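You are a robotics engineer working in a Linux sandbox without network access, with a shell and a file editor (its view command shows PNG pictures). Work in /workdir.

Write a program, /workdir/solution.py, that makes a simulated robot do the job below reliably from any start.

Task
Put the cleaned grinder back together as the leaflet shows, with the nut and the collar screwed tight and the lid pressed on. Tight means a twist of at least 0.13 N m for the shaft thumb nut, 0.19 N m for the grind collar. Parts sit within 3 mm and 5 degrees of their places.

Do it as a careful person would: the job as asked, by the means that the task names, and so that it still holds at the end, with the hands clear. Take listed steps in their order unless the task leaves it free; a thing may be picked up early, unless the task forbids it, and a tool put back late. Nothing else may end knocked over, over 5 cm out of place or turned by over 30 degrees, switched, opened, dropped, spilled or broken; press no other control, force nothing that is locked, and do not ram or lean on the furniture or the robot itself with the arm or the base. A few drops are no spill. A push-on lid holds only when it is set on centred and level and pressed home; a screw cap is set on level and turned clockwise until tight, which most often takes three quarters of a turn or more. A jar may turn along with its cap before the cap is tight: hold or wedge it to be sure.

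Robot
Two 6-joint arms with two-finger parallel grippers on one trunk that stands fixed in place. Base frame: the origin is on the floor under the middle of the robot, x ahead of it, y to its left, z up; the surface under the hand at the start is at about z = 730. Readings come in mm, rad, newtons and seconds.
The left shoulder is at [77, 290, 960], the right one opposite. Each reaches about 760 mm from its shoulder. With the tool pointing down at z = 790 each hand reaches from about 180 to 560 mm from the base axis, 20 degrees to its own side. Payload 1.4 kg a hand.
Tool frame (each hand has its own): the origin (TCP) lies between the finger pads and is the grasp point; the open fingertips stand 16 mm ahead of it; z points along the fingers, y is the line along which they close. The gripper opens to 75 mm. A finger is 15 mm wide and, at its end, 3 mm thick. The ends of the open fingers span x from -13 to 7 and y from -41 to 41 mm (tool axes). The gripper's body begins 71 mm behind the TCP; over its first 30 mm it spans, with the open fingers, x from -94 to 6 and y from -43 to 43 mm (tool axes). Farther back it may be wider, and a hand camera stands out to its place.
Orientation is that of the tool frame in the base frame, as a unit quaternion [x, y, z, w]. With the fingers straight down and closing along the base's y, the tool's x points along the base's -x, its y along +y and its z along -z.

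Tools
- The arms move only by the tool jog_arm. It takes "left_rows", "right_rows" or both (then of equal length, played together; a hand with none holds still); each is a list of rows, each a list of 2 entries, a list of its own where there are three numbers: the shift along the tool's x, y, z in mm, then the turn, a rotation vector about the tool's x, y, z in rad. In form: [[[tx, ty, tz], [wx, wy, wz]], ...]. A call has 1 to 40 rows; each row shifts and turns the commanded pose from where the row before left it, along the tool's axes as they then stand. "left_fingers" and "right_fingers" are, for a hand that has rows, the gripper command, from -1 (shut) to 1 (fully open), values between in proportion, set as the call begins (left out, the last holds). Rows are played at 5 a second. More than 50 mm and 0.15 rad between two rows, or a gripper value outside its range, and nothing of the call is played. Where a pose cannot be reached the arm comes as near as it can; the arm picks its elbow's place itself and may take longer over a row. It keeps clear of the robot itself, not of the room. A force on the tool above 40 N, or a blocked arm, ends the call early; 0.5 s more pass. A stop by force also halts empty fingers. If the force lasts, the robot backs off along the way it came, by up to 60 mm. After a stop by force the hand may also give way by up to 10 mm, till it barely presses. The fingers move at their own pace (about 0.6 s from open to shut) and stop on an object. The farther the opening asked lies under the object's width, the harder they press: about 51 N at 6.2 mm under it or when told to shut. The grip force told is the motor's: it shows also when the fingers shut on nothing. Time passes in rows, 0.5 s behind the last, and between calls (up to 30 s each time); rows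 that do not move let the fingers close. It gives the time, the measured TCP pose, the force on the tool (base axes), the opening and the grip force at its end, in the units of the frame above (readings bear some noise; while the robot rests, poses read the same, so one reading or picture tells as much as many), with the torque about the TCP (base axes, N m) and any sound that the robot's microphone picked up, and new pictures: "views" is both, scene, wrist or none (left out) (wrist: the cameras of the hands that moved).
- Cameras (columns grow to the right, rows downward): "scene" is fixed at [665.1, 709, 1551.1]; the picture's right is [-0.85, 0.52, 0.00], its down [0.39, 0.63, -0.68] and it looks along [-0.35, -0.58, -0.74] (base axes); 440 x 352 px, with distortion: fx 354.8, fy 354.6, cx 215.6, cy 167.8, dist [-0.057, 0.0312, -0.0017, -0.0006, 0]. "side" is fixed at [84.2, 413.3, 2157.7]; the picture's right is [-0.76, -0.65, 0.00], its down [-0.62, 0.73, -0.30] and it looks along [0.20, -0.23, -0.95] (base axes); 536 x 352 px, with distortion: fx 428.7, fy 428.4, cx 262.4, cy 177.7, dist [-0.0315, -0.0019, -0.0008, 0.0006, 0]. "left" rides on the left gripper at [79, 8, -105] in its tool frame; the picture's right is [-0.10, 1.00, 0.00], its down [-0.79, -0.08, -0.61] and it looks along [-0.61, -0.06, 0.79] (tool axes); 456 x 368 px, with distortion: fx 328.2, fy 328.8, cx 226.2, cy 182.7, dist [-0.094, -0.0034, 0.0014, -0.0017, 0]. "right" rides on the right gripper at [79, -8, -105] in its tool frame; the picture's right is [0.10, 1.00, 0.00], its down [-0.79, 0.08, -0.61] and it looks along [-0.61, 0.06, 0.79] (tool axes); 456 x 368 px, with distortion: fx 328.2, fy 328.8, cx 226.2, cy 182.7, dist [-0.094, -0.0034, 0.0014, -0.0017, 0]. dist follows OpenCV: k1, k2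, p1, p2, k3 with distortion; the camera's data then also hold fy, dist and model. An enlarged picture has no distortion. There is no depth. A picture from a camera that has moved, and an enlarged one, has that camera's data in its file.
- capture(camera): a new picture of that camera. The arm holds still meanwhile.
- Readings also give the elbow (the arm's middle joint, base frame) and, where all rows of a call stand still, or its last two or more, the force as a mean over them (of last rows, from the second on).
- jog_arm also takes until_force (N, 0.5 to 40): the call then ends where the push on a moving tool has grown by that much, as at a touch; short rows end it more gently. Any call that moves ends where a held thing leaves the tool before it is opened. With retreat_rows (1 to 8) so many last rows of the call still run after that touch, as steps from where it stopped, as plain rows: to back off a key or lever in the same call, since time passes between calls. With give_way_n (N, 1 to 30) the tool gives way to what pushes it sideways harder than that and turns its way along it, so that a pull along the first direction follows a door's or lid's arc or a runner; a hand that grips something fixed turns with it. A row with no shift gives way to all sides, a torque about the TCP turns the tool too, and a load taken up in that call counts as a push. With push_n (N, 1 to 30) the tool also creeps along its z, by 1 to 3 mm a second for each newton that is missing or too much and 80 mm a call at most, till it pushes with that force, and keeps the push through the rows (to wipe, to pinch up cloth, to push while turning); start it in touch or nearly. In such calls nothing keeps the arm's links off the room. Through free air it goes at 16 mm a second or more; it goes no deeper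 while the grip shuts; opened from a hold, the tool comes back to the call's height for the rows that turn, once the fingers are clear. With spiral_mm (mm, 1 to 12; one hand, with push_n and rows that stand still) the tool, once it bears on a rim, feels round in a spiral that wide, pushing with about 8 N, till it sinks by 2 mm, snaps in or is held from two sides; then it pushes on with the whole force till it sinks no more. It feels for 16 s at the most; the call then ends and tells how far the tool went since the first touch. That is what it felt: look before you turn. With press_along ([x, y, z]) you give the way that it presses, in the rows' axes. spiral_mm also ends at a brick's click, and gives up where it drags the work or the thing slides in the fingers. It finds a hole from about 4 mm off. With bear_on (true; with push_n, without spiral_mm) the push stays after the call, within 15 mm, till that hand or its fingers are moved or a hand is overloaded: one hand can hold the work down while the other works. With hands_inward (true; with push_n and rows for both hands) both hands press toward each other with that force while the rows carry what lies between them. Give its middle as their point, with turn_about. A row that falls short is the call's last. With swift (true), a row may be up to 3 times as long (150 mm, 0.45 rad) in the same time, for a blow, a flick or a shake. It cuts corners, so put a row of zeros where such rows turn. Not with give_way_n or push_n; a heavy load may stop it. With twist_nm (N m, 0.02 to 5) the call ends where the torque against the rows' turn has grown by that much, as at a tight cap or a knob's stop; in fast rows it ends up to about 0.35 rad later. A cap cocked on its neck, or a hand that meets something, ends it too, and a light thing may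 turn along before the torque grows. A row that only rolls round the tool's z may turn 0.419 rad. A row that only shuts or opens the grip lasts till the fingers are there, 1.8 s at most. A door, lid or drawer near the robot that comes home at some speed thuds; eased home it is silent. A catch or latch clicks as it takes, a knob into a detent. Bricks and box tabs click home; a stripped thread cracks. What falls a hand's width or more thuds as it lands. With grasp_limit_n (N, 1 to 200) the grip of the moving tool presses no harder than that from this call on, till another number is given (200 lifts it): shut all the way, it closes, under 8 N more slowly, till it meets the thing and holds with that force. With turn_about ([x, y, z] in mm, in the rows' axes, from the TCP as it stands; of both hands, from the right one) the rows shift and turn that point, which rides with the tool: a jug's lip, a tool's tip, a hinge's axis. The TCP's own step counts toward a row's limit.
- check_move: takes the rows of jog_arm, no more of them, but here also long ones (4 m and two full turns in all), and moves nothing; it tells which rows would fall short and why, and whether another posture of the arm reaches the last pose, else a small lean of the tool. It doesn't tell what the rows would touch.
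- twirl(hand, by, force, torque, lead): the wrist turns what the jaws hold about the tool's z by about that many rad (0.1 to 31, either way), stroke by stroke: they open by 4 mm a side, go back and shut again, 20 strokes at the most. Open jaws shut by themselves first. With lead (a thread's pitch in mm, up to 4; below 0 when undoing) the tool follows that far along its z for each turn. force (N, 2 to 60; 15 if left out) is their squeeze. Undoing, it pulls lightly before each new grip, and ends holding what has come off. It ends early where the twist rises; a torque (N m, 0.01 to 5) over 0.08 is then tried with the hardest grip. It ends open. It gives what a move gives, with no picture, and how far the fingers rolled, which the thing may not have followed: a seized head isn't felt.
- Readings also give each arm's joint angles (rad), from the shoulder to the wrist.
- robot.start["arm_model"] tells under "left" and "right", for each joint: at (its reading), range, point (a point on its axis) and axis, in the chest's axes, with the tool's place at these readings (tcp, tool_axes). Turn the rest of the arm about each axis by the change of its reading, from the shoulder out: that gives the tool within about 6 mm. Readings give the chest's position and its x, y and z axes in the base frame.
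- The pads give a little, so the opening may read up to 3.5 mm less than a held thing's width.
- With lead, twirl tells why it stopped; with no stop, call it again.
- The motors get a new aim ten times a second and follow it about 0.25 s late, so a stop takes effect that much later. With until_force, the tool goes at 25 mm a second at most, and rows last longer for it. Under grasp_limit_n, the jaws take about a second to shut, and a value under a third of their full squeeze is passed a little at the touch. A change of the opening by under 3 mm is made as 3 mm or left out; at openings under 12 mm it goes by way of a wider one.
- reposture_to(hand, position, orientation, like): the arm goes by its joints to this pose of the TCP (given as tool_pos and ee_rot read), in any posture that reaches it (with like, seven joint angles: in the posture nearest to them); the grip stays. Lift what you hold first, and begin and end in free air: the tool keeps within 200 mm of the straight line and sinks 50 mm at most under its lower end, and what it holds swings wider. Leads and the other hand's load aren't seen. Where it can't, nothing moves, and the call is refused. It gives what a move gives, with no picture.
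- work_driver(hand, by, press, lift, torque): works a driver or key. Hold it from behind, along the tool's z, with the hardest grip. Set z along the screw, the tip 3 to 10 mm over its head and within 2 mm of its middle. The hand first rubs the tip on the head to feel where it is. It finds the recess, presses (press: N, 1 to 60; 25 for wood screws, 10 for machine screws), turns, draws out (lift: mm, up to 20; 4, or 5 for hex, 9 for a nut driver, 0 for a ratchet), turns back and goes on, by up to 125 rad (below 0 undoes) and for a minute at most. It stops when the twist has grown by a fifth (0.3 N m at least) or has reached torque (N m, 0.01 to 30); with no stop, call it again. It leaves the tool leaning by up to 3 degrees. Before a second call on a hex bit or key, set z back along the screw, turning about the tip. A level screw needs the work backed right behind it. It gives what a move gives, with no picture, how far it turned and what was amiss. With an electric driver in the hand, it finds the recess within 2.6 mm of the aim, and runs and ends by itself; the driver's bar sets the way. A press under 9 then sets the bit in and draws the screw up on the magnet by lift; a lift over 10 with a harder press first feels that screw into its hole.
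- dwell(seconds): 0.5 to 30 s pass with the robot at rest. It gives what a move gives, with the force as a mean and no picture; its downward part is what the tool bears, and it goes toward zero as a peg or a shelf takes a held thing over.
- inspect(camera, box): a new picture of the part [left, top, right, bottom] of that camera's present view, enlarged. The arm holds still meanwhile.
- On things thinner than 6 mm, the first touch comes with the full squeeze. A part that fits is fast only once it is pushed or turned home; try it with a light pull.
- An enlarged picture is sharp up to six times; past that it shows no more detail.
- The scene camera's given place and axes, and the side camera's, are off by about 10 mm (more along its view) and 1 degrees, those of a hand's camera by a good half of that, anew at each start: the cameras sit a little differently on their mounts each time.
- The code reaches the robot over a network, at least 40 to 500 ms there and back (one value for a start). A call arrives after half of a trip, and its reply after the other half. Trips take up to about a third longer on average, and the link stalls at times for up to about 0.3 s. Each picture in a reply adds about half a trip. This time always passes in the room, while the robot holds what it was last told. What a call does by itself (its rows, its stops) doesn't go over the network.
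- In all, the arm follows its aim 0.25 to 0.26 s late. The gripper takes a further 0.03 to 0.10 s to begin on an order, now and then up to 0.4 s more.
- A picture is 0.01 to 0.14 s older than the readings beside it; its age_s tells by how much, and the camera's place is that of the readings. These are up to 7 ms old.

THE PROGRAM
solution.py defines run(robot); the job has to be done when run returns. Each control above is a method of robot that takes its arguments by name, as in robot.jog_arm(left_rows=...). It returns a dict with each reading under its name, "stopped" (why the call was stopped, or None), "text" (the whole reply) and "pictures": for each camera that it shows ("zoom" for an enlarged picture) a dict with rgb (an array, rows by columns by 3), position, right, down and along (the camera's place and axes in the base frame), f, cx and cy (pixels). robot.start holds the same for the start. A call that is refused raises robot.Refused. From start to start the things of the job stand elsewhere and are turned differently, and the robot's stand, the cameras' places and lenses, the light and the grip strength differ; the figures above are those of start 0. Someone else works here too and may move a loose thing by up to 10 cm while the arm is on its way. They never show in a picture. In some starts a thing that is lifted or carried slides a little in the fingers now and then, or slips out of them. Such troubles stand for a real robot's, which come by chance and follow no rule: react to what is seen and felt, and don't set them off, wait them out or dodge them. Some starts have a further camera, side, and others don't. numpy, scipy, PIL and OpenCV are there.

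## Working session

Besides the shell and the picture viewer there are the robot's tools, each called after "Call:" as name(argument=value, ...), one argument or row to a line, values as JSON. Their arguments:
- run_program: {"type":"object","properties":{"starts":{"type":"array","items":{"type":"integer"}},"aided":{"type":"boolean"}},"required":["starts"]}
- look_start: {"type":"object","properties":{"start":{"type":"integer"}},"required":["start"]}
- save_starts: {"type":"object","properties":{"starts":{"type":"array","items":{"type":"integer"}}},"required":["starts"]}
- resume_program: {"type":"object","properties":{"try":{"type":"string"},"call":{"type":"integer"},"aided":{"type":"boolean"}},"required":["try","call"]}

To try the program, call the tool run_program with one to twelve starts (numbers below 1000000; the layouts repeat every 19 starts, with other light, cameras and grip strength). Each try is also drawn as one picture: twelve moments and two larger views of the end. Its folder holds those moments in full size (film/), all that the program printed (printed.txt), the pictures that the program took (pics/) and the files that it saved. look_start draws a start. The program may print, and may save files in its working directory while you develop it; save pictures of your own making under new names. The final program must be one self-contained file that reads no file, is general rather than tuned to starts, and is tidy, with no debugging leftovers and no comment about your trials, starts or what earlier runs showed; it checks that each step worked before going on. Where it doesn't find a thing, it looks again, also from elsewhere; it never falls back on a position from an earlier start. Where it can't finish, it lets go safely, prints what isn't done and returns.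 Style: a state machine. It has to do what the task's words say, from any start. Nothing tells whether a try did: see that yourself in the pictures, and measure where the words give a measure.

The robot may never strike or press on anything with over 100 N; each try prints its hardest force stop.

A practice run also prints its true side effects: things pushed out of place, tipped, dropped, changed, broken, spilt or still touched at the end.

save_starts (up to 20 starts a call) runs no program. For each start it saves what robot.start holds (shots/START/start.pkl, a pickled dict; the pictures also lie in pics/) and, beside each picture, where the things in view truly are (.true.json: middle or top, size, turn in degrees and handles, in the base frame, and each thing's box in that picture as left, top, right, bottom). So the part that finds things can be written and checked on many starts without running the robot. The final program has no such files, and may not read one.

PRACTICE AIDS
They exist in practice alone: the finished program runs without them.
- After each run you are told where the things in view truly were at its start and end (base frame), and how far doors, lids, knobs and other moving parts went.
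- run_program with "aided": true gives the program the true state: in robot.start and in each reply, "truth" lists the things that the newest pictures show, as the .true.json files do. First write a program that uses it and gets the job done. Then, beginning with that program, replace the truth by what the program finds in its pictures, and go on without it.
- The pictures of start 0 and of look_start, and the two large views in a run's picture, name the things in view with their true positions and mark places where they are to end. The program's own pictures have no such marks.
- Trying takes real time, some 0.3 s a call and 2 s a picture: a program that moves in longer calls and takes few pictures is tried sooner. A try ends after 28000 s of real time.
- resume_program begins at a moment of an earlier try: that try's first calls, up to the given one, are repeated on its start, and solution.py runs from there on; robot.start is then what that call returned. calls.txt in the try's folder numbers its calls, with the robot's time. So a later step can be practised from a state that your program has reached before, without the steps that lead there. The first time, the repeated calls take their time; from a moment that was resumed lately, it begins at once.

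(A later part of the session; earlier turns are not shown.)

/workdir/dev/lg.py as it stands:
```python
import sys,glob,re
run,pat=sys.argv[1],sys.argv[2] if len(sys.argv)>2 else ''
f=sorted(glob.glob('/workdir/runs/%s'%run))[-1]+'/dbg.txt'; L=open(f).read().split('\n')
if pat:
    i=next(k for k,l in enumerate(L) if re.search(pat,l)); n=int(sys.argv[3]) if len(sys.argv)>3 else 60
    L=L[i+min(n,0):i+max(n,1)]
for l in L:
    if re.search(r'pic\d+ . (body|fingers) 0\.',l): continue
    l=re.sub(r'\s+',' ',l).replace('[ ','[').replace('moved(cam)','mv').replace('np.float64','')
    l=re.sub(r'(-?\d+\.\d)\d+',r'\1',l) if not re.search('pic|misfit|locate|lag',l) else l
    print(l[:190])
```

```bash
cd /workdir; cat src/g_room.py; grep -n "spacer" src/c_models.py; python3 dev/lg.py 042_start18 'SETBACK 4 ' 160 | cut -c1-170 | grep -v "^ File\|^ *\^\|^ *~" | head -120
```

```text
# ---------------------------------------------------------------- keeping clear

class Room:
    """What one arm has to keep clear of: the table, the things, the robot's trunk and the other arm."""

    MARGIN = 14.0

    def __init__(self, arm, placed, other=None):
        """`placed` are (shape, pose) pairs, `other` the balls of the other arm."""
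        self.arm, self.other = arm, other
        self.solids = [(shape, inverse(frame)) for shape, frame in placed]
        corners = np.array([apply(frame, list(itertools.product(*zip(shape.low, shape.high)))) for shape, frame in placed])
        self.lows, self.highs = corners.reshape(-1, 8, 3).min(axis=1), corners.reshape(-1, 8, 3).max(axis=1)

    def spaces(self, frames, balls, cap=MARGIN):
        """For each pose, the least distance from balls carried there to the table and the things."""
        frames = np.reshape(frames, (-1, 4, 4))
        points = (balls[:, :3] @ frames[:, :3, :3].transpose(0, 2, 1) + frames[:, None, :3, 3]).reshape(-1, 3)
        radii = np.tile(balls[:, 3], len(frames))
        least = np.minimum(points[:, 2] - radii - TABLE, cap)
        low, high = (points.T - radii).min(axis=1) - cap, (points.T + radii).max(axis=1) + cap
        for i in np.nonzero(((self.lows < high) & (self.highs > low)).all(axis=1))[0]:
            shape, back = self.solids[i]
            least = np.minimum(least, shape.distance(apply(back, points), cap + radii) - radii)
        return least.reshape(len(frames), -1).min(axis=1)

    def from_robot(self, q):
        """The least distance from the robot's stand and from the other arm."""
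        balls = self.arm.balls(q)[6:]
        least = (SHAPES["trunk"].distance(balls[:, :3], 120) - balls[:, 3]).min() + 6
        if self.other is not None:
            least = min(least, (cdist(balls[:, :3], self.other[:, :3]) - balls[:, 3:] - self.other[:, 3]).min())
        return float(least)

    def clearance(self, q, gap, load=None, cap=MARGIN, frame=None):
        """The room round the arm at these joint angles; `load` are the balls of what it holds."""
        frame = self.arm.frame_at(q) if frame is None else frame
        balls = self.arm.balls(q, gap, frame)
        if load is not None:
            balls = np.vstack([balls, moved(frame, load)])
        return min(self.spaces(np.eye(4), balls, cap)[0], self.from_robot(q))

    def at(self, frame, gap, load=None, cap=MARGIN, slack=0.04):
        """The room round the arm with the hand at a pose; far below zero out of reach."""
        q = self.arm.joints_for(frame)
        return self.clearance(q, gap, load, cap, frame) if self.arm.chain.slack(q) > slack else -100.0

    def routes(self, goal, gap, load=None):
        """Clear ways from where the arm is to a goal, as closely spaced joint angles; the plainest first."""
        chain, start = self.arm.chain, self.arm.q
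        ends = [(chain.forward(q)[:3, 3], self.clearance(q, gap, load)) for q in (start, goal)]

        def steps(a, b):
            return np.linspace(a, b, 2 + int(np.abs((b - a) * (30, 30, 25, 17, 14, 10)).max()))[1:]

        def free(q):
            place = chain.forward(q)[:3, 3]
            need = min([self.MARGIN] + [room + 0.15 * norm(place - end) for end, room in ends]) - 1.5
            return chain.slack(q) > 0 and self.clearance(q, gap, load) >= need

        def raised(q, by):
            if not by:
                return q
            tool = chain.forward(q)
            inward = unit(np.r_[(chain.base - tool[:3, 3])[:2], 0])
            tries = [chain.solve(shift(*(by * (UP + k * inward))) @ tool) for k in (0, 0.4, 0.8)]
            return next((q for q in tries if chain.slack(q) > 0.02), q - by / 450 * np.array([0, 1, 0, 0, 0, 0]))

        def eased(q):
            tries = [chain.solve(shift(*apply(spin(z=k * TURN / 12), (20, 0, 12))) @ chain.forward(q)) for k in range(12)]
            return max([q] + [q for q in tries if chain.slack(q) > 0.02], key=lambda q: self.clearance(q, gap, load, 40))

        first, last = eased(start), eased(goal)
        rises = sorted(itertools.product((0, 40, 90, 150, 220, 290), repeat=2), key=sum)
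        ways = itertools.chain(
            (way for a, b in rises for way in ([raised(start, a), raised(goal, b)], [first, raised(first, a), raised(last, b), last])),
            ([first, raised(first, a), raised((start + goal) / 2, 150) + RANDOM.normal(0, 0.3, 6), raised(last, b), last]
             for a, b in RANDOM.choice((0, 40, 90, 150), (80, 2))))
        tested = {}
        for way in ways:
            legs = [(a, b) for a, b in zip([start, *way], [*way, goal]) if a is not b]
            for a, b in legs:
                key = a.tobytes() + b.tobytes()
                if key not in tested:
                    tested[key] = all(free(q) for q in RANDOM.permutation(steps(a, b)))
                if not tested[key]:
                    break
            else:
                yield np.vstack([steps(a, b) for a, b in legs])
187:    "spacer": turned([(4.55, 0.2), (8.3, 0.2), (8.3, 3.8), (4.55, 3.8)], (1,)),
SETBACK 4 call 450
Setback: the spacer is not where it was.
== recover spacer [c450 t747 r1134]
== search spacer [c452 t750 r1135]
 locate spacer 0.00 shown 0.0 at None 0.0s
 peer [290. 290. 748.] left [c457 t753 r1139]
 locate spacer 0.55 shown 2.3 at [285. 290. 741.9] 0.2s
== fetch spacer [c457 t753 r1139]
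 plan_grasp 1.1s ('left', 4.0, 16.0, 30.0, 'pitch 0/0', 'pad [0. 0. 5.]')
 pic78 l spacer 0.80/136 mv [-0.2 -0.3 -0.4] err [0.4 -3.3 0.1] tilt 0.2/0
 plan_grasp 0.4s ('left', 4.0, 16.0, 30.0, 'pitch 0/0', 'pad [0. 0. 5.]')
 grip (np.int64(30),) -> 29.9 read-aim [0.1 -0.5 0.4]
 settle miss [-0.0 1.2 -0.4] bias [0. 0. 0.]
 pic79 l spacer FAIL mv [0. 0. 0.] err [21.4 62.7 0.1] tilt 0.2/0
 grip (np.int64(21),) -> 21.1 read-aim [0.4 -0.2 0.2]
 settle miss [-0.4 0.4 -0.2] bias [0. 0. 0.]
 grip (0, 200) -> 0.0 read-aim [0.4 -0.3 0.3]
! spacer: the spacer is not where it was [c465 t767 r1147]
 self.take(part, grasp, onward)
 raise Setback(f"the fingers missed the {part.kind}") if part.holder else Lost(part)

SETBACK 5 call 465
Setback: the spacer is not where it was.
== recover spacer [c465 t767 r1147]
 grip (13,) -> 12.9 read-aim [0.7 -0.4 0.2]
== search spacer [c469 t773 r1149]
 locate spacer 0.00 shown 0.0 at None 0.0s
 peer [285. 295. 748.] left [c474 t775 r1152]
 locate spacer 0.59 shown 2.1 at [265. 225. 741.9] 0.2s
 peer [265. 225. 741.9] left [c480 t781 r1156]
 locate spacer 0.68 shown 4.4 at [265. 225. 741.9] 0.3s
== fetch spacer [c480 t781 r1157]
 plan_grasp 0.4s None
 stages {(0.0, 0.0, 1.0): 45.0, (1.0, 0.0, 0.0): 0.0, (-1.0, 0.0, 0.0): 0.0} 0.1s
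 objection left row 1, 2, 3 (row 1: the arm would meet the robot's body; short by 16.0 mm and 0.1 rad; another posture of the arm reac
 objection left row 1, 2, 3 (row 1: the arm would meet the robot's body; short by 16.0 mm and 0.1 rad; another posture of the arm reac
 objection left row 1, 2, 3 (row 1: the arm would meet the robot's body; short by 27.0 mm and 0.1 rad; no clear posture reaches the la
 objection left row 1, 2, 3 (row 1: the arm would meet the robot's body; short by 27.0 mm and 0.1 rad; no clear posture reaches the la
 objection right row 1, 2, 3 (row 1: the arm would meet the other arm; short by 80.0 mm and 0.3 rad; no clear posture reaches the last 
 objection right row 1, 2, 3 (row 1: the arm would meet the other arm; short by 80.0 mm and 0.3 rad; no clear posture reaches the last 
 objection right row 1, 2, 3 (row 1: the arm would meet the other arm; short by 63.0 mm and 0.2 rad; no clear posture reaches the last 
 objection right row 1, 2, 3 (row 1: the arm would meet the other arm; short by 65.0 mm and 0.3 rad; no clear posture reaches the last 
 objection right row 1, 2, 3 (row 1: the arm would meet the other arm; short by 47.0 mm and 0.2 rad; no clear posture reaches the last 
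 objection left row 1, 2, 3 (row 1: the arm would meet the robot's body; short by 27.0 mm and 0.4 rad; no clear posture reaches the la
 objection left row 1, 2, 3 (row 1: the arm would meet the robot's body; short by 27.0 mm and 0.4 rad; no clear posture reaches the la
 objection left row 1, 2, 3 (row 1: the arm would meet the robot's body; short by 39.0 mm and 0.7 rad; no clear posture reaches the la
 objection left row 1, 2, 3 (row 1: the arm would meet the robot's body; short by 39.0 mm and 0.7 rad; no clear posture reaches the la
 objection left row 1, 2, 3 (row 1: the arm would meet the robot's body; short by 28.0 mm and 0.5 rad; no clear posture reaches the la
 objection left row 1, 2, 3 (row 1: the arm would meet the robot's body; short by 28.0 mm and 0.5 rad; no clear posture reaches the la
 objection left row 1, 2, 3 (row 1: the arm would meet the robot's body; short by 39.0 mm and 0.7 rad; no clear posture reaches the la
 objection left row 1, 2, 3 (row 1: the arm would meet the robot's body; short by 39.0 mm and 0.7 rad; no clear posture reaches the la
 objection left row 1, 2, 3 (row 1: the arm would meet the robot's body; short by 29.0 mm and 0.5 rad; no clear posture reaches the la
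 objection left row 1, 2, 3 (row 1: the arm would meet the robot's body; short by 29.0 mm and 0.5 rad; no clear posture reaches the la
 objection left row 1, 2, 3 (row 1: the arm would meet the robot's body; short by 22.0 mm and 0.3 rad; no clear posture reaches the la
 objection left row 1, 2, 3 (row 1: the arm would meet the robot's body; short by 22.0 mm and 0.3 rad; no clear posture reaches the la
 objection left row 1, 2, 3 (row 1: the arm would meet the robot's body; short by 23.0 mm and 0.3 rad; no clear posture reaches the la
 objection left row 1, 2, 3 (row 1: the arm would meet the robot's body; short by 23.0 mm and 0.3 rad; no clear posture reaches the la
 objection left row 1, 2, 3 (row 1: the arm would meet the robot's body; short by 23.0 mm and 0.4 rad; no clear posture reaches the la
 objection left row 1, 2, 3 (row 1: the arm would meet the robot's body; short by 23.0 mm and 0.4 rad; no clear posture reaches the la
 objection left row 2, 3 (row 2: the arm would meet the robot's body; short by 24.0 mm and 0.0 rad; no clear posture reaches the last 
 objection right row 1, 2, 3 (row 1: the arm would meet the other arm; short by 103.0 mm and 0.1 rad; no clear posture reaches the last 
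 objection left row 1, 2, 3 (row 1: the arm would meet the robot's body; short by 126.0 mm and 0.2 rad; another posture of the arm rea
 objection left row 1, 2, 3 (row 1: the arm would meet the robot's body; short by 126.0 mm and 0.2 rad; another posture of the arm rea
 objection right row 1, 2, 3 (row 1: the arm would meet the other arm; short by 80.0 mm and 0.3 rad; no clear posture reaches the last 
 objection right row 1, 2, 3 (row 1: the arm would meet the other arm; short by 80.0 mm and 0.3 rad; no clear posture reaches the last 
 objection right row 1, 2, 3 (row 1: the arm would meet the other arm; short by 63.0 mm and 0.2 rad; no clear posture reaches the last 
 objection right row 1, 2, 3 (row 1: the arm would meet the other arm; short by 65.0 mm and 0.3 rad; no clear posture reaches the last 
 objection right row 1, 2, 3 (row 1: the arm would meet the other arm; short by 47.0 mm and 0.2 rad; no clear posture reaches the last 
 objection left row 2, 3 (row 2: the arm would meet the robot's body; short by 24.0 mm and 0.0 rad; no clear posture reaches the last 
 objection left row 1, 2, 3 (row 1: the arm would meet the robot's body; short by 22.0 mm and 0.3 rad; no clear posture reaches the la
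 objection left row 1, 2, 3 (row 1: the arm would meet the robot's body; short by 22.0 mm and 0.3 rad; no clear posture reaches the la
 objection left row 1, 2, 3 (row 1: the arm would meet the robot's body; short by 23.0 mm and 0.3 rad; no clear posture reaches the la
 objection left row 1, 2, 3 (row 1: the arm would meet the robot's body; short by 23.0 mm and 0.3 rad; no clear posture reaches the la
 objection left row 1, 2, 3 (row 1: the arm would meet the robot's body; short by 23.0 mm and 0.4 rad; no clear posture reaches the la
 objection left row 1, 2, 3 (row 1: the arm would meet the robot's body; short by 23.0 mm and 0.4 rad; no clear posture reaches the la
 objection left row 1, 2, 3 (row 1: the arm would meet the robot's body; short by 27.0 mm and 0.4 rad; no clear posture reaches the la
 objection left row 1, 2, 3 (row 1: the arm would meet the robot's body; short by 27.0 mm and 0.4 rad; no clear posture reaches the la
 objection left row 1, 2, 3 (row 1: the arm would meet the robot's body; short by 39.0 mm and 0.7 rad; no clear posture reaches the la
 objection left row 1, 2, 3 (row 1: the arm would meet the robot's body; short by 39.0 mm and 0.7 rad; no clear posture reaches the la
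 objection left row 1, 2, 3 (row 1: the arm would meet the robot's body; short by 28.0 mm and 0.5 rad; no clear posture reaches the la
 objection left row 1, 2, 3 (row 1: the arm would meet the robot's body; short by 28.0 mm and 0.5 rad; no clear posture reaches the la
 objection left row 1, 2, 3 (row 1: the arm would meet the robot's body; short by 39.0 mm and 0.7 rad; no clear posture reaches the la
 objection left row 1, 2, 3 (row 1: the arm would meet the robot's body; short by 39.0 mm and 0.7 rad; no clear posture reaches the la
 objection left row 1, 2, 3 (row 1: the arm would meet the robot's body; short by 29.0 mm and 0.5 rad; no clear posture reaches the la
 objection left row 1, 2, 3 (row 1: the arm would meet the robot's body; short by 29.0 mm and 0.5 rad; no clear posture reaches the la
 objection right row 1, 2, 3 (row 1: the arm would meet the other arm; short by 103.0 mm and 0.1 rad; no clear posture reaches the last 
 plan_grasp 46.2s ('left', 50.1, 16.0, 30.0, 'pitch 0/0', 'pad [0. 0. 5.]')
 pic80 l spacer 0.78/137 mv [-0.1 -0.2 -0.3] err [0.2 -4.2 -0. ] tilt 0.2/0
 plan_grasp 0.5s ('left', 50.1, 16.0, 30.0, 'pitch 0/0', 'pad [0. 0. 5.]')
 grip (np.int64(30),) -> 29.9 read-aim [1.5 -0.6 1.8]
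 grip (np.int64(30),) -> 29.9 read-aim [0.3 0.2 1.1]
 settle miss [0.2 -0.9 -0.2] bias [-0.7 0.3 -0.9]
 pic81 l spacer 0.73/134 mv [0.1 0.2 -0.3] err [0.2 -4.2 0. ] tilt 0.3/0
 grip (np.int64(21),) -> 21.1 read-aim [0.6 0.6 0.4]
 settle miss [-0.0 -1.3 0.4] bias [-0.7 0.3 -0.9]
 grip (0, 200) -> 14.6 read-aim [1.0 0.7 0.4]
 [575 jog_arm] stops so far: 1, the hardest at 42 N | stopped in row 2 (left hand): the force on the tool passed its limit at 42 N (the readings are from after the stop);
! spacer: the left arm was stopped: stopped in row 2 (left hand): the force on the tool passed its l [c575 t870 r1247]
 arm.slide(rise * way)
 self.follow(path + self.LAG * np.clip((path[-1] - self.q) / 0.0, -1, 1), gap, **options)
 raise Setback(f"the {self.side} arm was stopped: {reply['stopped'] or 'out of reach'}")

SETBACK 6 call 575
Setback: the left arm was stopped: stopped in row 2 (left hand): the force on the tool passed its limit at 42 N (the readings are from after the stop); the commanded pose
== recover spacer [c575 t870 r1247]
 offset [-150.9 233.4 -154.8] tilt 0.5
 grip (13,) -> 12.9 read-aim [-0.4 -0.5 -0.2]
== search spacer [c579 t876 r1249]
 locate spacer 0.00 shown 0.0 at None 0.0s
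 peer [270. 225. 748.] left [c586 t881 r1254]
 locate spacer 0.57 shown 2.3 at [265. 225. 741.9] 0.2s
== fetch spacer [c586 t881 r1254]
 plan_grasp 0.4s None
 stages {(0.0, 0.0, 1.0): 45.0, (1.0, 0.0, 0.0): 0.0, (-1.0, 0.0, 0.0): 0.0} 0.1s
 objection right row 1, 2, 3 (row 1: the arm would meet the other arm; short by 38.0 mm and 0.1 rad; no clear posture reaches the last 
 objection right row 1, 2, 3 (row 1: the arm would meet the other arm; short by 38.0 mm and 0.1 rad; no clear posture reaches the last 
 objection right row 1, 2, 3 (row 1: the arm would meet the other arm; short by 18.0 mm and 0.0 rad; no clear posture reaches the last 
 objection right row 1, 2, 3 (row 1: the arm would meet the other arm; short by 18.0 mm and 0.0 rad; no clear posture reaches the last 
 objection right row 1, 2, 3 (row 1: the arm would meet the robot's body; short by 6.0 mm and 0.0 rad; no clear posture reaches the las
 objection left row 1, 2, 3 (row 1: the arm would meet the robot's body; short by 48.0 mm and 0.4 rad; no clear posture reaches the la
```

```bash
cd /workdir; cat src/k_find.py
```

```text
# ---------------------------------------------------------------- finding things

CELL = 5.0
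CELLS = np.mgrid[120:900:CELL, -750:750:CELL, :1][..., 0].transpose(1, 2, 0)

# Colours are lightness, red over green and green over blue, each against the board's wood: a middle and a leeway.
SHADES = np.array([(1 / 3, 1 / 3, 1 / 3), (1, -1, 0), (0, 1, -1)], np.float32)
GREY = np.array([-12, -19, -28], np.float32)
STEEL, BRASS = ((-20, -11, -19), (130, 12, 19)), ((-30, 9, 64), (90, 15, 28))
PAPER, BLUE, BLACK = ((50, -14, -20), (35, 9, 12)), ((-85, -39, -59), (70, 13, 15)), ((-170, -13, -25), (70, 12, 14))
COLOURS = {"body": BLUE, "carrier": ((-90, 78, -4), (80, 24, 25)), "hopper": BLUE, "guard": ((-45, 44, 58), (75, 16, 32)),
           "collar": STEEL, "bellows": BLACK, "cup": STEEL, "lid": ((-78, 28, 12), (45, 13, 17)), "ring": STEEL,
           "chute": BLACK, "sweeper": BRASS, "cone": STEEL, "nut": BRASS, "spacer": ((50, -15, -26), (50, 10, 13)),
           "spring": STEEL}

# Where the left hand looks from at first, the right one in mirror: x, y, z, yaw, and pitch in degrees.
LOOKOUTS = [(370, 420, 965, 1.0, 0), (310, 290, 980, 0, -5), (380, 330, 965, -1.2, 0),
            (350, 160, 965, 1.0, 0), (290, 110, 980, -0.2, -5), (330, 130, 965, -1.3, 0)]


def votes_from(views, maps, z):
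    """For each cell of the table's plan, the mean of what the views' maps tell about it at a height."""
    points = CELLS + np.multiply.outer(z, UP)
    total, count = np.zeros((2, *CELLS.shape[:2]))
    for view, values in zip(views, maps):
        shown = view.look_up(view.open, points) * np.minimum(view.scale(points) / 1.5, 1) ** 2
        total, count = total + shown * view.look_up(values, points), count + shown
    return total / (count + 0.2), count


def footprint(votes, outline, yaw=0.0, seam=4):
    """For each cell, the mean of the votes under an outline that is put there, less that of a seam round it."""
    half = math.ceil(np.linalg.norm(outline, axis=1).max() / CELL) + seam + 1
    corners = np.array(outline) @ rotation((0, 0, yaw))[:2, :2].T / CELL + half
    inner = cv2.fillPoly(np.zeros((2 * half + 1,) * 2, np.float32), [np.round(corners[:, ::-1]).astype(np.int32)], 1)
    outer = cv2.dilate(inner, np.ones((2 * seam + 1,) * 2)) - inner
    return cv2.filter2D(votes, -1, inner / inner.sum() - 0.5 * outer / outer.sum(), borderType=cv2.BORDER_CONSTANT)


def best_place(votes, outline, yaws, z):
    """The pose, at a height, in which an outline gathers the most votes; and how many."""
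    rates = [footprint(votes, outline, yaw) for yaw in yaws]
    k = int(np.argmax([values.max() for values in rates]))
    return shift(*CELLS.reshape(-1, 3)[rates[k].argmax()] + z * UP) @ spin(z=yaws[k]), rates[k].max()


def likeness(shade, colour):
    return np.clip(2 * (1.4 - np.linalg.norm((shade - np.float32(colour[0])) / np.float32(colour[1]), axis=-1)), 0, 1)


@dataclass
class Find:
    """What came of trying a shape at a place."""

    merit: float
    place: np.ndarray
    shown: float = 0.0
    frame: np.ndarray = None
    spread: tuple = None
    views: list = None


class Finder(Fastener):
    """Finding the board, the leaflet, the body and the parts in pictures of the table.

    `tried` keeps the finds of the present search, `absent` the kinds and places that came to nothing.
    """

    def __init__(self, robot):
        super().__init__(robot)
        self.parts, self.missing, self.views, self.tried, self.absent = [], [], [], {}, []
        self.part = self.body = self.board = self.hope = None

    def overlook(self, arm, view):
        """Note in a view which pixels are not hidden by the robot itself."""
        view.arm, view.play = arm, arm.play
        view.hands = [(hand_shape(round(arm.gap)), arm.frame, 2.0), STAND]
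        ground = view.ground(view.pixels(8), TABLE)
        shown = ~hidden_by(view.hands, ground.reshape(-1, 3), view.eye).reshape(ground.shape[:2]) & (view.scale(ground) > 0.7)
        view.open = cv2.resize(cv2.erode(shown.astype(np.float32), np.ones((2, 2))), tuple(view.size // 2))
        view.shade = 100 * np.log(cv2.resize(view.rgb, tuple(view.size // 2), interpolation=cv2.INTER_AREA)
                                  + np.float32(8)) @ SHADES.T
        return view

    @contextlib.contextmanager
    def back_at(self, view):
        """For a while, think of the arm that took a picture as standing where it stood then."""
        arm, told = view.arm, view.arm.told
        arm.note(view.told @ inverse(arm.camera.anchor))
        arm.play = view.play
        view.frame = arm.camera.frame
        yield
        arm.note(told)

    def off_board(self, points):
        """How far points lie outside the board's outline; below zero over it."""
        return (np.abs(apply(inverse(self.board.frame), points)[..., :2]) - self.board.shape.high[:2]).max(axis=-1)

    def support(self, points):
        return np.where(self.off_board(points) < 0, BOARD, TABLE)

    def on_table(self, points):
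        """Whether points lie on the board or on the table round it."""
        return (self.off_board(points) < 220) & (apply(inverse(self.board.frame), points)[..., 0] > -215)

    def vacant(self):
        """Which cells of the table's plan lie neither under a known thing nor under the robot's stand."""
        cells = (self.on_table(CELLS) & (SHAPES["trunk"].distance(CELLS.reshape(-1, 3) + BOARD * UP, 9) > 3).reshape(CELLS.shape[:2]))
        cells = cells.astype(np.uint8)
        for thing in self.things:
            if thing.kind not in ("board", "dock") and thing.holder not in self.arms:
                corners = (apply(thing.frame, thing.shape.points) - CELLS[0, 0])[:, 1::-1] / CELL
                cv2.fillPoly(cells, [cv2.convexHull(np.round(corners).astype(np.int32))], 0)
        return cells

    def find_board(self, views):
        """Find the board, and from its outline where each hand's camera truly was."""
        warmths = [np.log(view.rgb[..., 0] + np.float32(30)) - np.log(view.rgb[..., 2] + np.float32(30)) for view in views]
        wood = [warmth > np.percentile(warmth, 25) + 0.3 for warmth in (cv2.GaussianBlur(w, (0, 0), 0.7) for w in warmths)]
        frame, share = best_place(votes_from(views, wood, BOARD)[0], BOARD_OUTLINE, np.arange(-90, 90, 2) * DEG, BOARD)
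        if share < 0.3:
            raise Setback("the board is not to be seen")
        self.board = self.add("board", frame, (12, 12, 0.1, 0.001, 0.001, 0.03))
        shown = [len(view.edges(self.board.shape, self.board.frame, view.hands)[0]) for view in views]
        order, prior, rounds = np.argsort(shown)[::-1], (self.belief.mean, self.belief.cov), []
        wood = [ndimage.label(ndimage.binary_opening(mask, iterations=3))[0].astype(np.int16) for mask in wood]
        while len(rounds) < 2 or len(rounds) < 5 and max(rounds)[0] < 0.72:
            self.belief.mean, self.belief.cov = map(np.copy, prior)
            fits = [self.register(views[i], wood[i]) for i in order]
            rounds.append((sum(fit.score * fit.count for fit in fits if fit) / sum(shown), len(rounds),
                           self.belief.mean, self.belief.cov))
            order = np.r_[order[2:8], order[:2], order[8:]]
        self.belief.mean, self.belief.cov = max(rounds)[2:]
        self.things.append(Thing(self.belief, "dock", shift(*DOCK), (1, 1, 0.1, 0.001, 0.001, 0.01), self.board))

    def register(self, view, patches):
        """Fit the board's outline in a view, led by the numbered patches of wood colour that lie on it."""
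        with self.back_at(view):
            inner = view.project(apply(self.board.frame, np.mgrid[-120:121:20, -380:381:20, :1].reshape(3, -1).T))
            inner = inner[view.holds(inner)].astype(int)
            mask = ndimage.binary_fill_holes(np.isin(patches, np.setdiff1d(patches[inner[:, 1], inner[:, 0]], 0)))
            sketch = view.cut()
            sketch.tone = cv2.GaussianBlur(np.dstack([mask] * 3) * np.float32(100), (0, 0), 1)
            return self.fit(view.cut(), view.arm.camera, self.board, covers=view.hands, sketch=sketch)

    def study(self, view):
        """Refer a view's colours to the board's wood, and note how much each pixel stands out from the bare top."""
        with self.back_at(view):
            ground = view.ground(view.pixels(2), BOARD)
        beside = self.off_board(ground)
        near = (view.open > 0.9) & self.on_table(ground)
        view.odd = np.zeros_like(view.open)
        if near.sum() < 2000:
            view.open = view.odd
            return
        view.shade = view.shade - np.median((view.shade - (beside > 0)[..., None] * GREY)[near], axis=0)
        apart = []
        for plain, side in ((0 * GREY, -beside), (GREY, beside)):
            bare = (near & (side > 0) & (likeness(view.shade, (plain, (35, 8, 10))) > 0.5)).astype(np.float32)
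            weights = cv2.blur(bare, (41, 41))[..., None]
            usual = (cv2.blur(view.shade * bare[..., None], (41, 41)) + 0.02 * plain) / (weights + 0.02)
            apart.append(np.linalg.norm((view.shade - usual) / np.float32((26, 7, 9)), axis=-1) + 99 * (side < -6))
        view.odd = np.clip(np.minimum(*apart) - 1, 0, 1).astype(np.float32)
        for thing in self.things:
            self.blot(view, thing)

    def blot(self, view, thing):
        """What a known thing covers tells nothing about other things."""
        points = apply(thing.frame, thing.shape.points)
        points = points[(points - view.eye) @ view.frame[:3, 2] > 30]
        if thing is not self.board and len(points) > 2:
            outline = cv2.convexHull(np.round(view.project(points) / 2).astype(np.int32))
            cv2.fillPoly(view.open, [outline], 0)
            cv2.polylines(view.open, [outline], True, 0, 12 if thing.kind == "leaflet" else 3)

    def find_leaflet(self, views):
        """Find the leaflet by the front edge of its paper behind the board."""
        votes = votes_from(views, [likeness(view.shade, PAPER) for view in views], TABLE + 8)[0]
        paper = np.maximum.accumulate(votes * (apply(inverse(self.board.frame), CELLS)[..., 0] > self.board.shape.high[0] - 30))
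        front = np.maximum(paper - np.roll(paper, 4, axis=0), 0)
        frame, share = best_place(front, rounded(10, 10, 210, 1), np.arange(-40, 41, 2) * DEG, TABLE)
        if share > 0.15:
            leaflet = self.add("leaflet", frame, (8, 8, 0.1, 0.001, 0.001, 0.03))
            for view in views:
                self.blot(view, leaflet)
        return share

    def holders(self, kind):
        """The poses in which the board's holders bear a part."""
        held = {"spacer": [shift(*POST)], "chute": [shift(*DOCK) @ spin(z=yaw) @ shift(36, 0, 2) for yaw in (0, math.pi)]}
        return [self.board.frame @ local for local in held.get(kind, ())]

    def rests(self, kind, place, ups, yaws=None):
        """The poses, each with its spreads, in which a thing may lie at a place."""
        shape, beside = SHAPES[kind], self.off_board(place)
        radius, middle = norm((shape.high - shape.low)[:2]) / 2.8, (shape.low + shape.high) / 2 * (kind != "body")
        outward = [self.off_board(place + step) - beside for step in np.eye(3)]
        slants = [(0, level) for level, fits in ((BOARD, beside < 15), (TABLE, beside > radius - 15)) if fits]
        if -0.7 * radius - 8 < beside < radius + 8 or kind == "body" and beside > -130:
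            slants += [(min(share * (BOARD - TABLE) / radius, 0.6), TABLE) for share in (0.5, 0.8)]
        rests = []
        for up, (tilt, level) in itertools.product(ups, slants):
            period = TURN if norm(up[:2]) and not shape.period else shape.period
            loose = 0.08 if tilt or kind == "chute" or norm(up[:2]) else 0.03 if len(slants) > 1 else 0.005
            for yaw in np.arange(0, period + 0.01, 0.22) if yaws is None else yaws:
                frame = (shift(*place) @ spin(*tilt * np.cross(UP, outward)) @ spin(z=yaw) @ pose(swing(up, UP))
                         @ shift(*-middle))
                rests.append((lowered(shape, frame, level), (4, 4, 0.3 + 20 * loose, loose, loose, 0.15)))
        return rests + [(frame, (2, 2, 1, 0.02, 0.02, 0.05)) for frame in self.holders(kind)
                        if norm(frame[:2, 3] - place[:2]) < 35]

    def unsteadiness(self, kind, frame):
        """By how many millimetres a thing in this pose would hover, sink in or topple."""
        shape = SHAPES[kind]
        if kind == "body" or any(norm(frame[:3, 3] - held[:3, 3]) < 5 for held in self.holders(kind)):
            return 0.0
        points = apply(frame, sole(shape))
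        beside = self.off_board(points)
        least, most = (points[:, 2] - np.where(beside < leeway, BOARD, TABLE) for leeway in (3, -3))
        borne = points[least < max(least.min(), 0) + 2.5, :2].astype(np.float32)
        inside = cv2.pointPolygonTest(cv2.convexHull(borne), apply(frame, shape.points.mean(axis=0))[:2].tolist(), True)
        return max(least.min(), -most.min(), -inside, 1.5) - 1.5

    def best_views(self, kind, place, views):
        """The views that show a place best, by their numbers, and the worth of each."""
        size = norm(SHAPES[kind].high - SHAPES[kind].low) / 2
        around = place + 0.5 * size * np.vstack([np.eye(3), -np.eye(3), np.zeros(3)])
        worths = np.array([view.look_up(view.open, around).mean() ** 3 * view.scale(place) for view in views])
        return [i for i in np.argsort(worths)[:-4:-1] if worths[i] > 0.25 * worths.max()], worths

    def examine(self, kind, place, views, likes, rests):
        """Try a thing's shape at a place in the views that show it best."""
        shape = SHAPES[kind]
        size, (chosen, worths) = norm(shape.high - shape.low) / 2, self.best_views(kind, place, views)
        cuts = {i: views[i].cut(place, 1.3 * size + 20) for i in chosen}
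        covers = {i: views[i].hands + self.covers(hands=())[:-1] for i in chosen}
        tints = {i: cv2.dilate(likes[i] * views[i].open, np.ones((5, 5))) for i in chosen}

        def judge(i, start, frame, spread):
            stiffness = np.linalg.inv(variance(spread, level_axes(shape, frame)))
            fit = refine(cuts[i], shape, start, stiffness, frame, covers[i])
            tint = views[i].look_up(tints[i], apply(fit.frame, fit.points)).sum() / max(fit.count, 1)
            whole = len(cuts[i].edges(shape, fit.frame, (), -1000)[0])
            merit = (fit.score - 1 / math.sqrt(fit.count + 4)) * (0.3 + 0.7 * tint) * min(1, fit.count / (0.55 * whole + 1))
            return merit * (1 - min(0.04 * self.unsteadiness(kind, fit.frame), 0.3)), fit.frame, spread

        best, firsts = Find(0.0, place, views=[views[i] for i in chosen]), []
        if not chosen:
            return best
        for frame in search(cuts[chosen[0]], shape, [rest[0] for rest in rests], 7 + 0.25 * size, covers[chosen[0]],
                            5 + len(rests) // 25, True):
            rest = min(rests, key=lambda rest: abs(rest[0][2, 3] - frame[2, 3]) + norm(rest[0][:3, :3] - frame[:3, :3]))
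            firsts.append(judge(chosen[0], frame, frame, rest[1]))
        for merit, frame, spread in sorted(firsts, key=lambda first: -first[0])[:3 + len(rests) // 60]:
            merits = [judge(i, (search(cuts[i], shape, [frame], 4, covers[i], 1) or [frame])[0], frame, spread)[0]
                      for i in chosen[1:]]
            merit = np.average([merit] + merits, weights=worths[chosen])
            if merit > best.merit:
                best = Find(merit, place, worths[chosen].sum(), frame, spread, best.views)
        return best

    def locate_body(self, views):
        """The likeliest find of the body, which is sought by its base."""
        likes = [view.odd * likeness(view.shade, BLUE) for view in views]
        votes = votes_from(views, likes, BOARD + 20)[0] * votes_from(views, [view.odd for view in views], BOARD + 20)[0]
        base = best_place(np.sqrt(votes), np.subtract(BASE_OUTLINE, (BASE_MIDDLE, 0)), np.arange(0, math.pi, 0.05), BOARD)[0]
        finds = []
        for frame in (base @ spin(z=turn) @ shift(-BASE_MIDDLE, 0, 50) for turn in (0, math.pi)):
            rests = self.rests("body", frame[:3, 3], [UP], heading(frame[:3, 0]) + np.arange(-2, 3) * 0.1)
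            finds.append(self.examine("body", frame[:3, 3], views, [view.odd for view in views], rests))
        return max(finds, key=lambda find: find.merit)

    def locate(self, kind, views, fallen=False):
        """The likeliest find of one kind of thing in the views."""
        if kind == "body":
            return self.locate_body(views)
        shape, best = SHAPES[kind], Find(0.0, None)
        radius, height = {"cup": (26, 52), "chute": (14, 15), "guard": (21, 10)}.get(
            kind, (min((shape.high - shape.low)[:2]) / 2, shape.high[2] / 2))
        ups = [UP, *CHUTE_UPS] if kind == "chute" else ups_of(kind) if fallen else [UP]
        likes = [view.odd * likeness(view.shade, COLOURS[kind]) for view in views]
        cells = CELLS + np.multiply.outer(self.support(CELLS) + height, UP)
        rates = footprint(votes_from(views, likes, cells[..., 2])[0], rounded(0, *[radius - 2] * 3), 0, 2) * self.vacant()
        least, tried, fresh = max(0.06, 0.25 * rates.max()), self.tried.setdefault((kind, fallen), []), 0
        while fresh < 5 and rates.max() > least and not (best.merit > 0.48 and radius > 12):
            place = cells.reshape(-1, 3)[rates.argmax()]
            rates[np.linalg.norm(cells - place, axis=-1) < radius + 8] = 0
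            chosen = [views[i] for i in self.best_views(kind, place, views)[0]]
            find = next((find for find in tried if norm(find.place - place) < 8 and set(find.views) == set(chosen)), None)
            if not find:
                find, fresh = self.examine(kind, place, views, likes, self.rests(kind, place, ups)), fresh + 1
                find.merit *= 0.85 ** sum(kind == other and norm(place - spot) < 15 for other, spot in self.absent)
                if kind == "spring" and find.merit and find.frame[2, 2] < 0.7:
                    find.merit -= 0.04
                tried.append(find)
            best = max(find, best, key=lambda find: find.merit)
        return best

    def adopt(self, thing, find, views):
        """Take a find for a thing."""
        thing.put(find.frame, find.spread, None, level_axes(thing.shape, find.frame))
        self.things.append(thing)
        for view in find.views:
            with self.back_at(view):
                self.fit(view.cut(thing.middle, norm(thing.shape.high - thing.shape.low)), view.arm.camera, thing,
                         covers=view.hands + self.covers(thing, ())[:-1])
        for view in views:
            self.blot(view, thing)

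    def view_from(self, arm, frame):
        self.travel(arm, frame, 0)
        return self.overlook(arm, self.panorama(arm))

    def peer(self, place, views):
        """One more view of a place, from a side that these views do not have; None if no hand gets there."""
        around = place + 22 * np.vstack([np.eye(3)[:2], -np.eye(3)[:2], UP])
        sides = [view.eye - place for view in views if view.look_up(view.open, around).mean() > 0.5]

        def merit(eye):
            fresh = min((angle_between(eye - place, side) for side in sides), default=1)
            return self.showing(around, eye) * min(1, 0.3 + 1.5 * fresh)

        for arm in sorted((arm for arm in self.arms if not arm.load), key=lambda arm: norm(place - arm.chain.base)):
            frame = self.viewpoint(arm, place, (290, 350, 230), merit)
            if frame is not None:
                try:
                    view = self.view_from(arm, frame)
                except Setback:
                    continue
                self.fit(view.cut(), arm.camera, self.board)
                self.study(view)
                return view
        return None

    def gather(self):
        """Find the missing things.  Doubtful finds get a closer look, and then the places that were seen least.

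        `hope` tells for each cell of the table's plan how likely they are there.
        """
        missing, views, hope = self.missing, self.views, self.hope
        cells, closely = CELLS + (BOARD + 8) * UP, []
        for _ in range(14):
            doubtful = []
            for thing in list(missing):
                find = self.locate(thing.kind, views, bool(self.part) or len(views) > 19)
                looks = sum(norm(find.place - place) < 40 for place in closely) if find.merit else 0
                if find.merit > 0.47 - 0.06 * min(looks, 2) and find.shown > 2.2 - looks:
                    missing.remove(thing)
                    self.adopt(thing, find, views)
                elif find.merit > 0.25 and looks < 2:
                    doubtful.append(find)
            self.unknown = max((thing.shape.high[2] + 10 for thing in missing), default=0)
            if not missing:
                self.views, self.tried = [], {}
                return
            unseen = hope * self.vacant() * np.exp(-2 * votes_from(views, [view.odd for view in views], BOARD + 8)[1])
            place = cells.reshape(-1, 3)[cv2.GaussianBlur(unseen, (0, 0), 7).argmax()]
            if doubtful and (len(closely) % 2 or max(find.merit for find in doubtful) > 0.33):
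                place = max(doubtful, key=lambda find: find.merit).place
            hope = hope * np.clip(np.linalg.norm(cells - place, axis=-1) / 120, 0.15, 1)
            closely.append(place)
            views += filter(None, [self.peer(place, views)])
        self.views, self.tried, self.hope = views[-10:], {}, np.sqrt(self.hope)
        raise Setback("not found: " + ", ".join(thing.kind for thing in missing))

    def survey(self):
        """Look over the whole table with both hands, and find the board and the leaflet."""
        views, self.unknown = [], SHAPES["body"].high[2]
        for arm in self.arms:
            self.park(self.other(arm))
            side = np.sign(arm.chain.base[1])
            for x, y, z, yaw, pitch in LOOKOUTS:
                with contextlib.suppress(Setback):
                    views.append(self.view_from(arm, hand_down((x, side * y, z), side * yaw, pitch * DEG)))
        self.find_board(views)
        for view in views:
            self.study(view)
        self.find_leaflet(views)
        self.parts = [Thing(self.belief, kind, np.eye(4), [1] * 6) for kind in [*COLOURS, "spring", "spring"]]
        self.body = self.parts.pop(0)
        self.missing, self.views = [self.body, *self.parts], views
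        self.hope = np.clip((130 - self.off_board(CELLS)) / 80, 0, 1)

    def lose(self, thing):
        """A thing has been moved or has fallen; it is to be sought round the place where it was."""
        self.hope = np.exp(-0.5 * (np.linalg.norm(CELLS[..., :2] - thing.middle[:2], axis=-1) / 90) ** 2) + 0.01
        if thing in self.things:
            self.things.remove(thing)
            self.missing.append(thing)
            self.absent.append((thing.kind, thing.middle))
```

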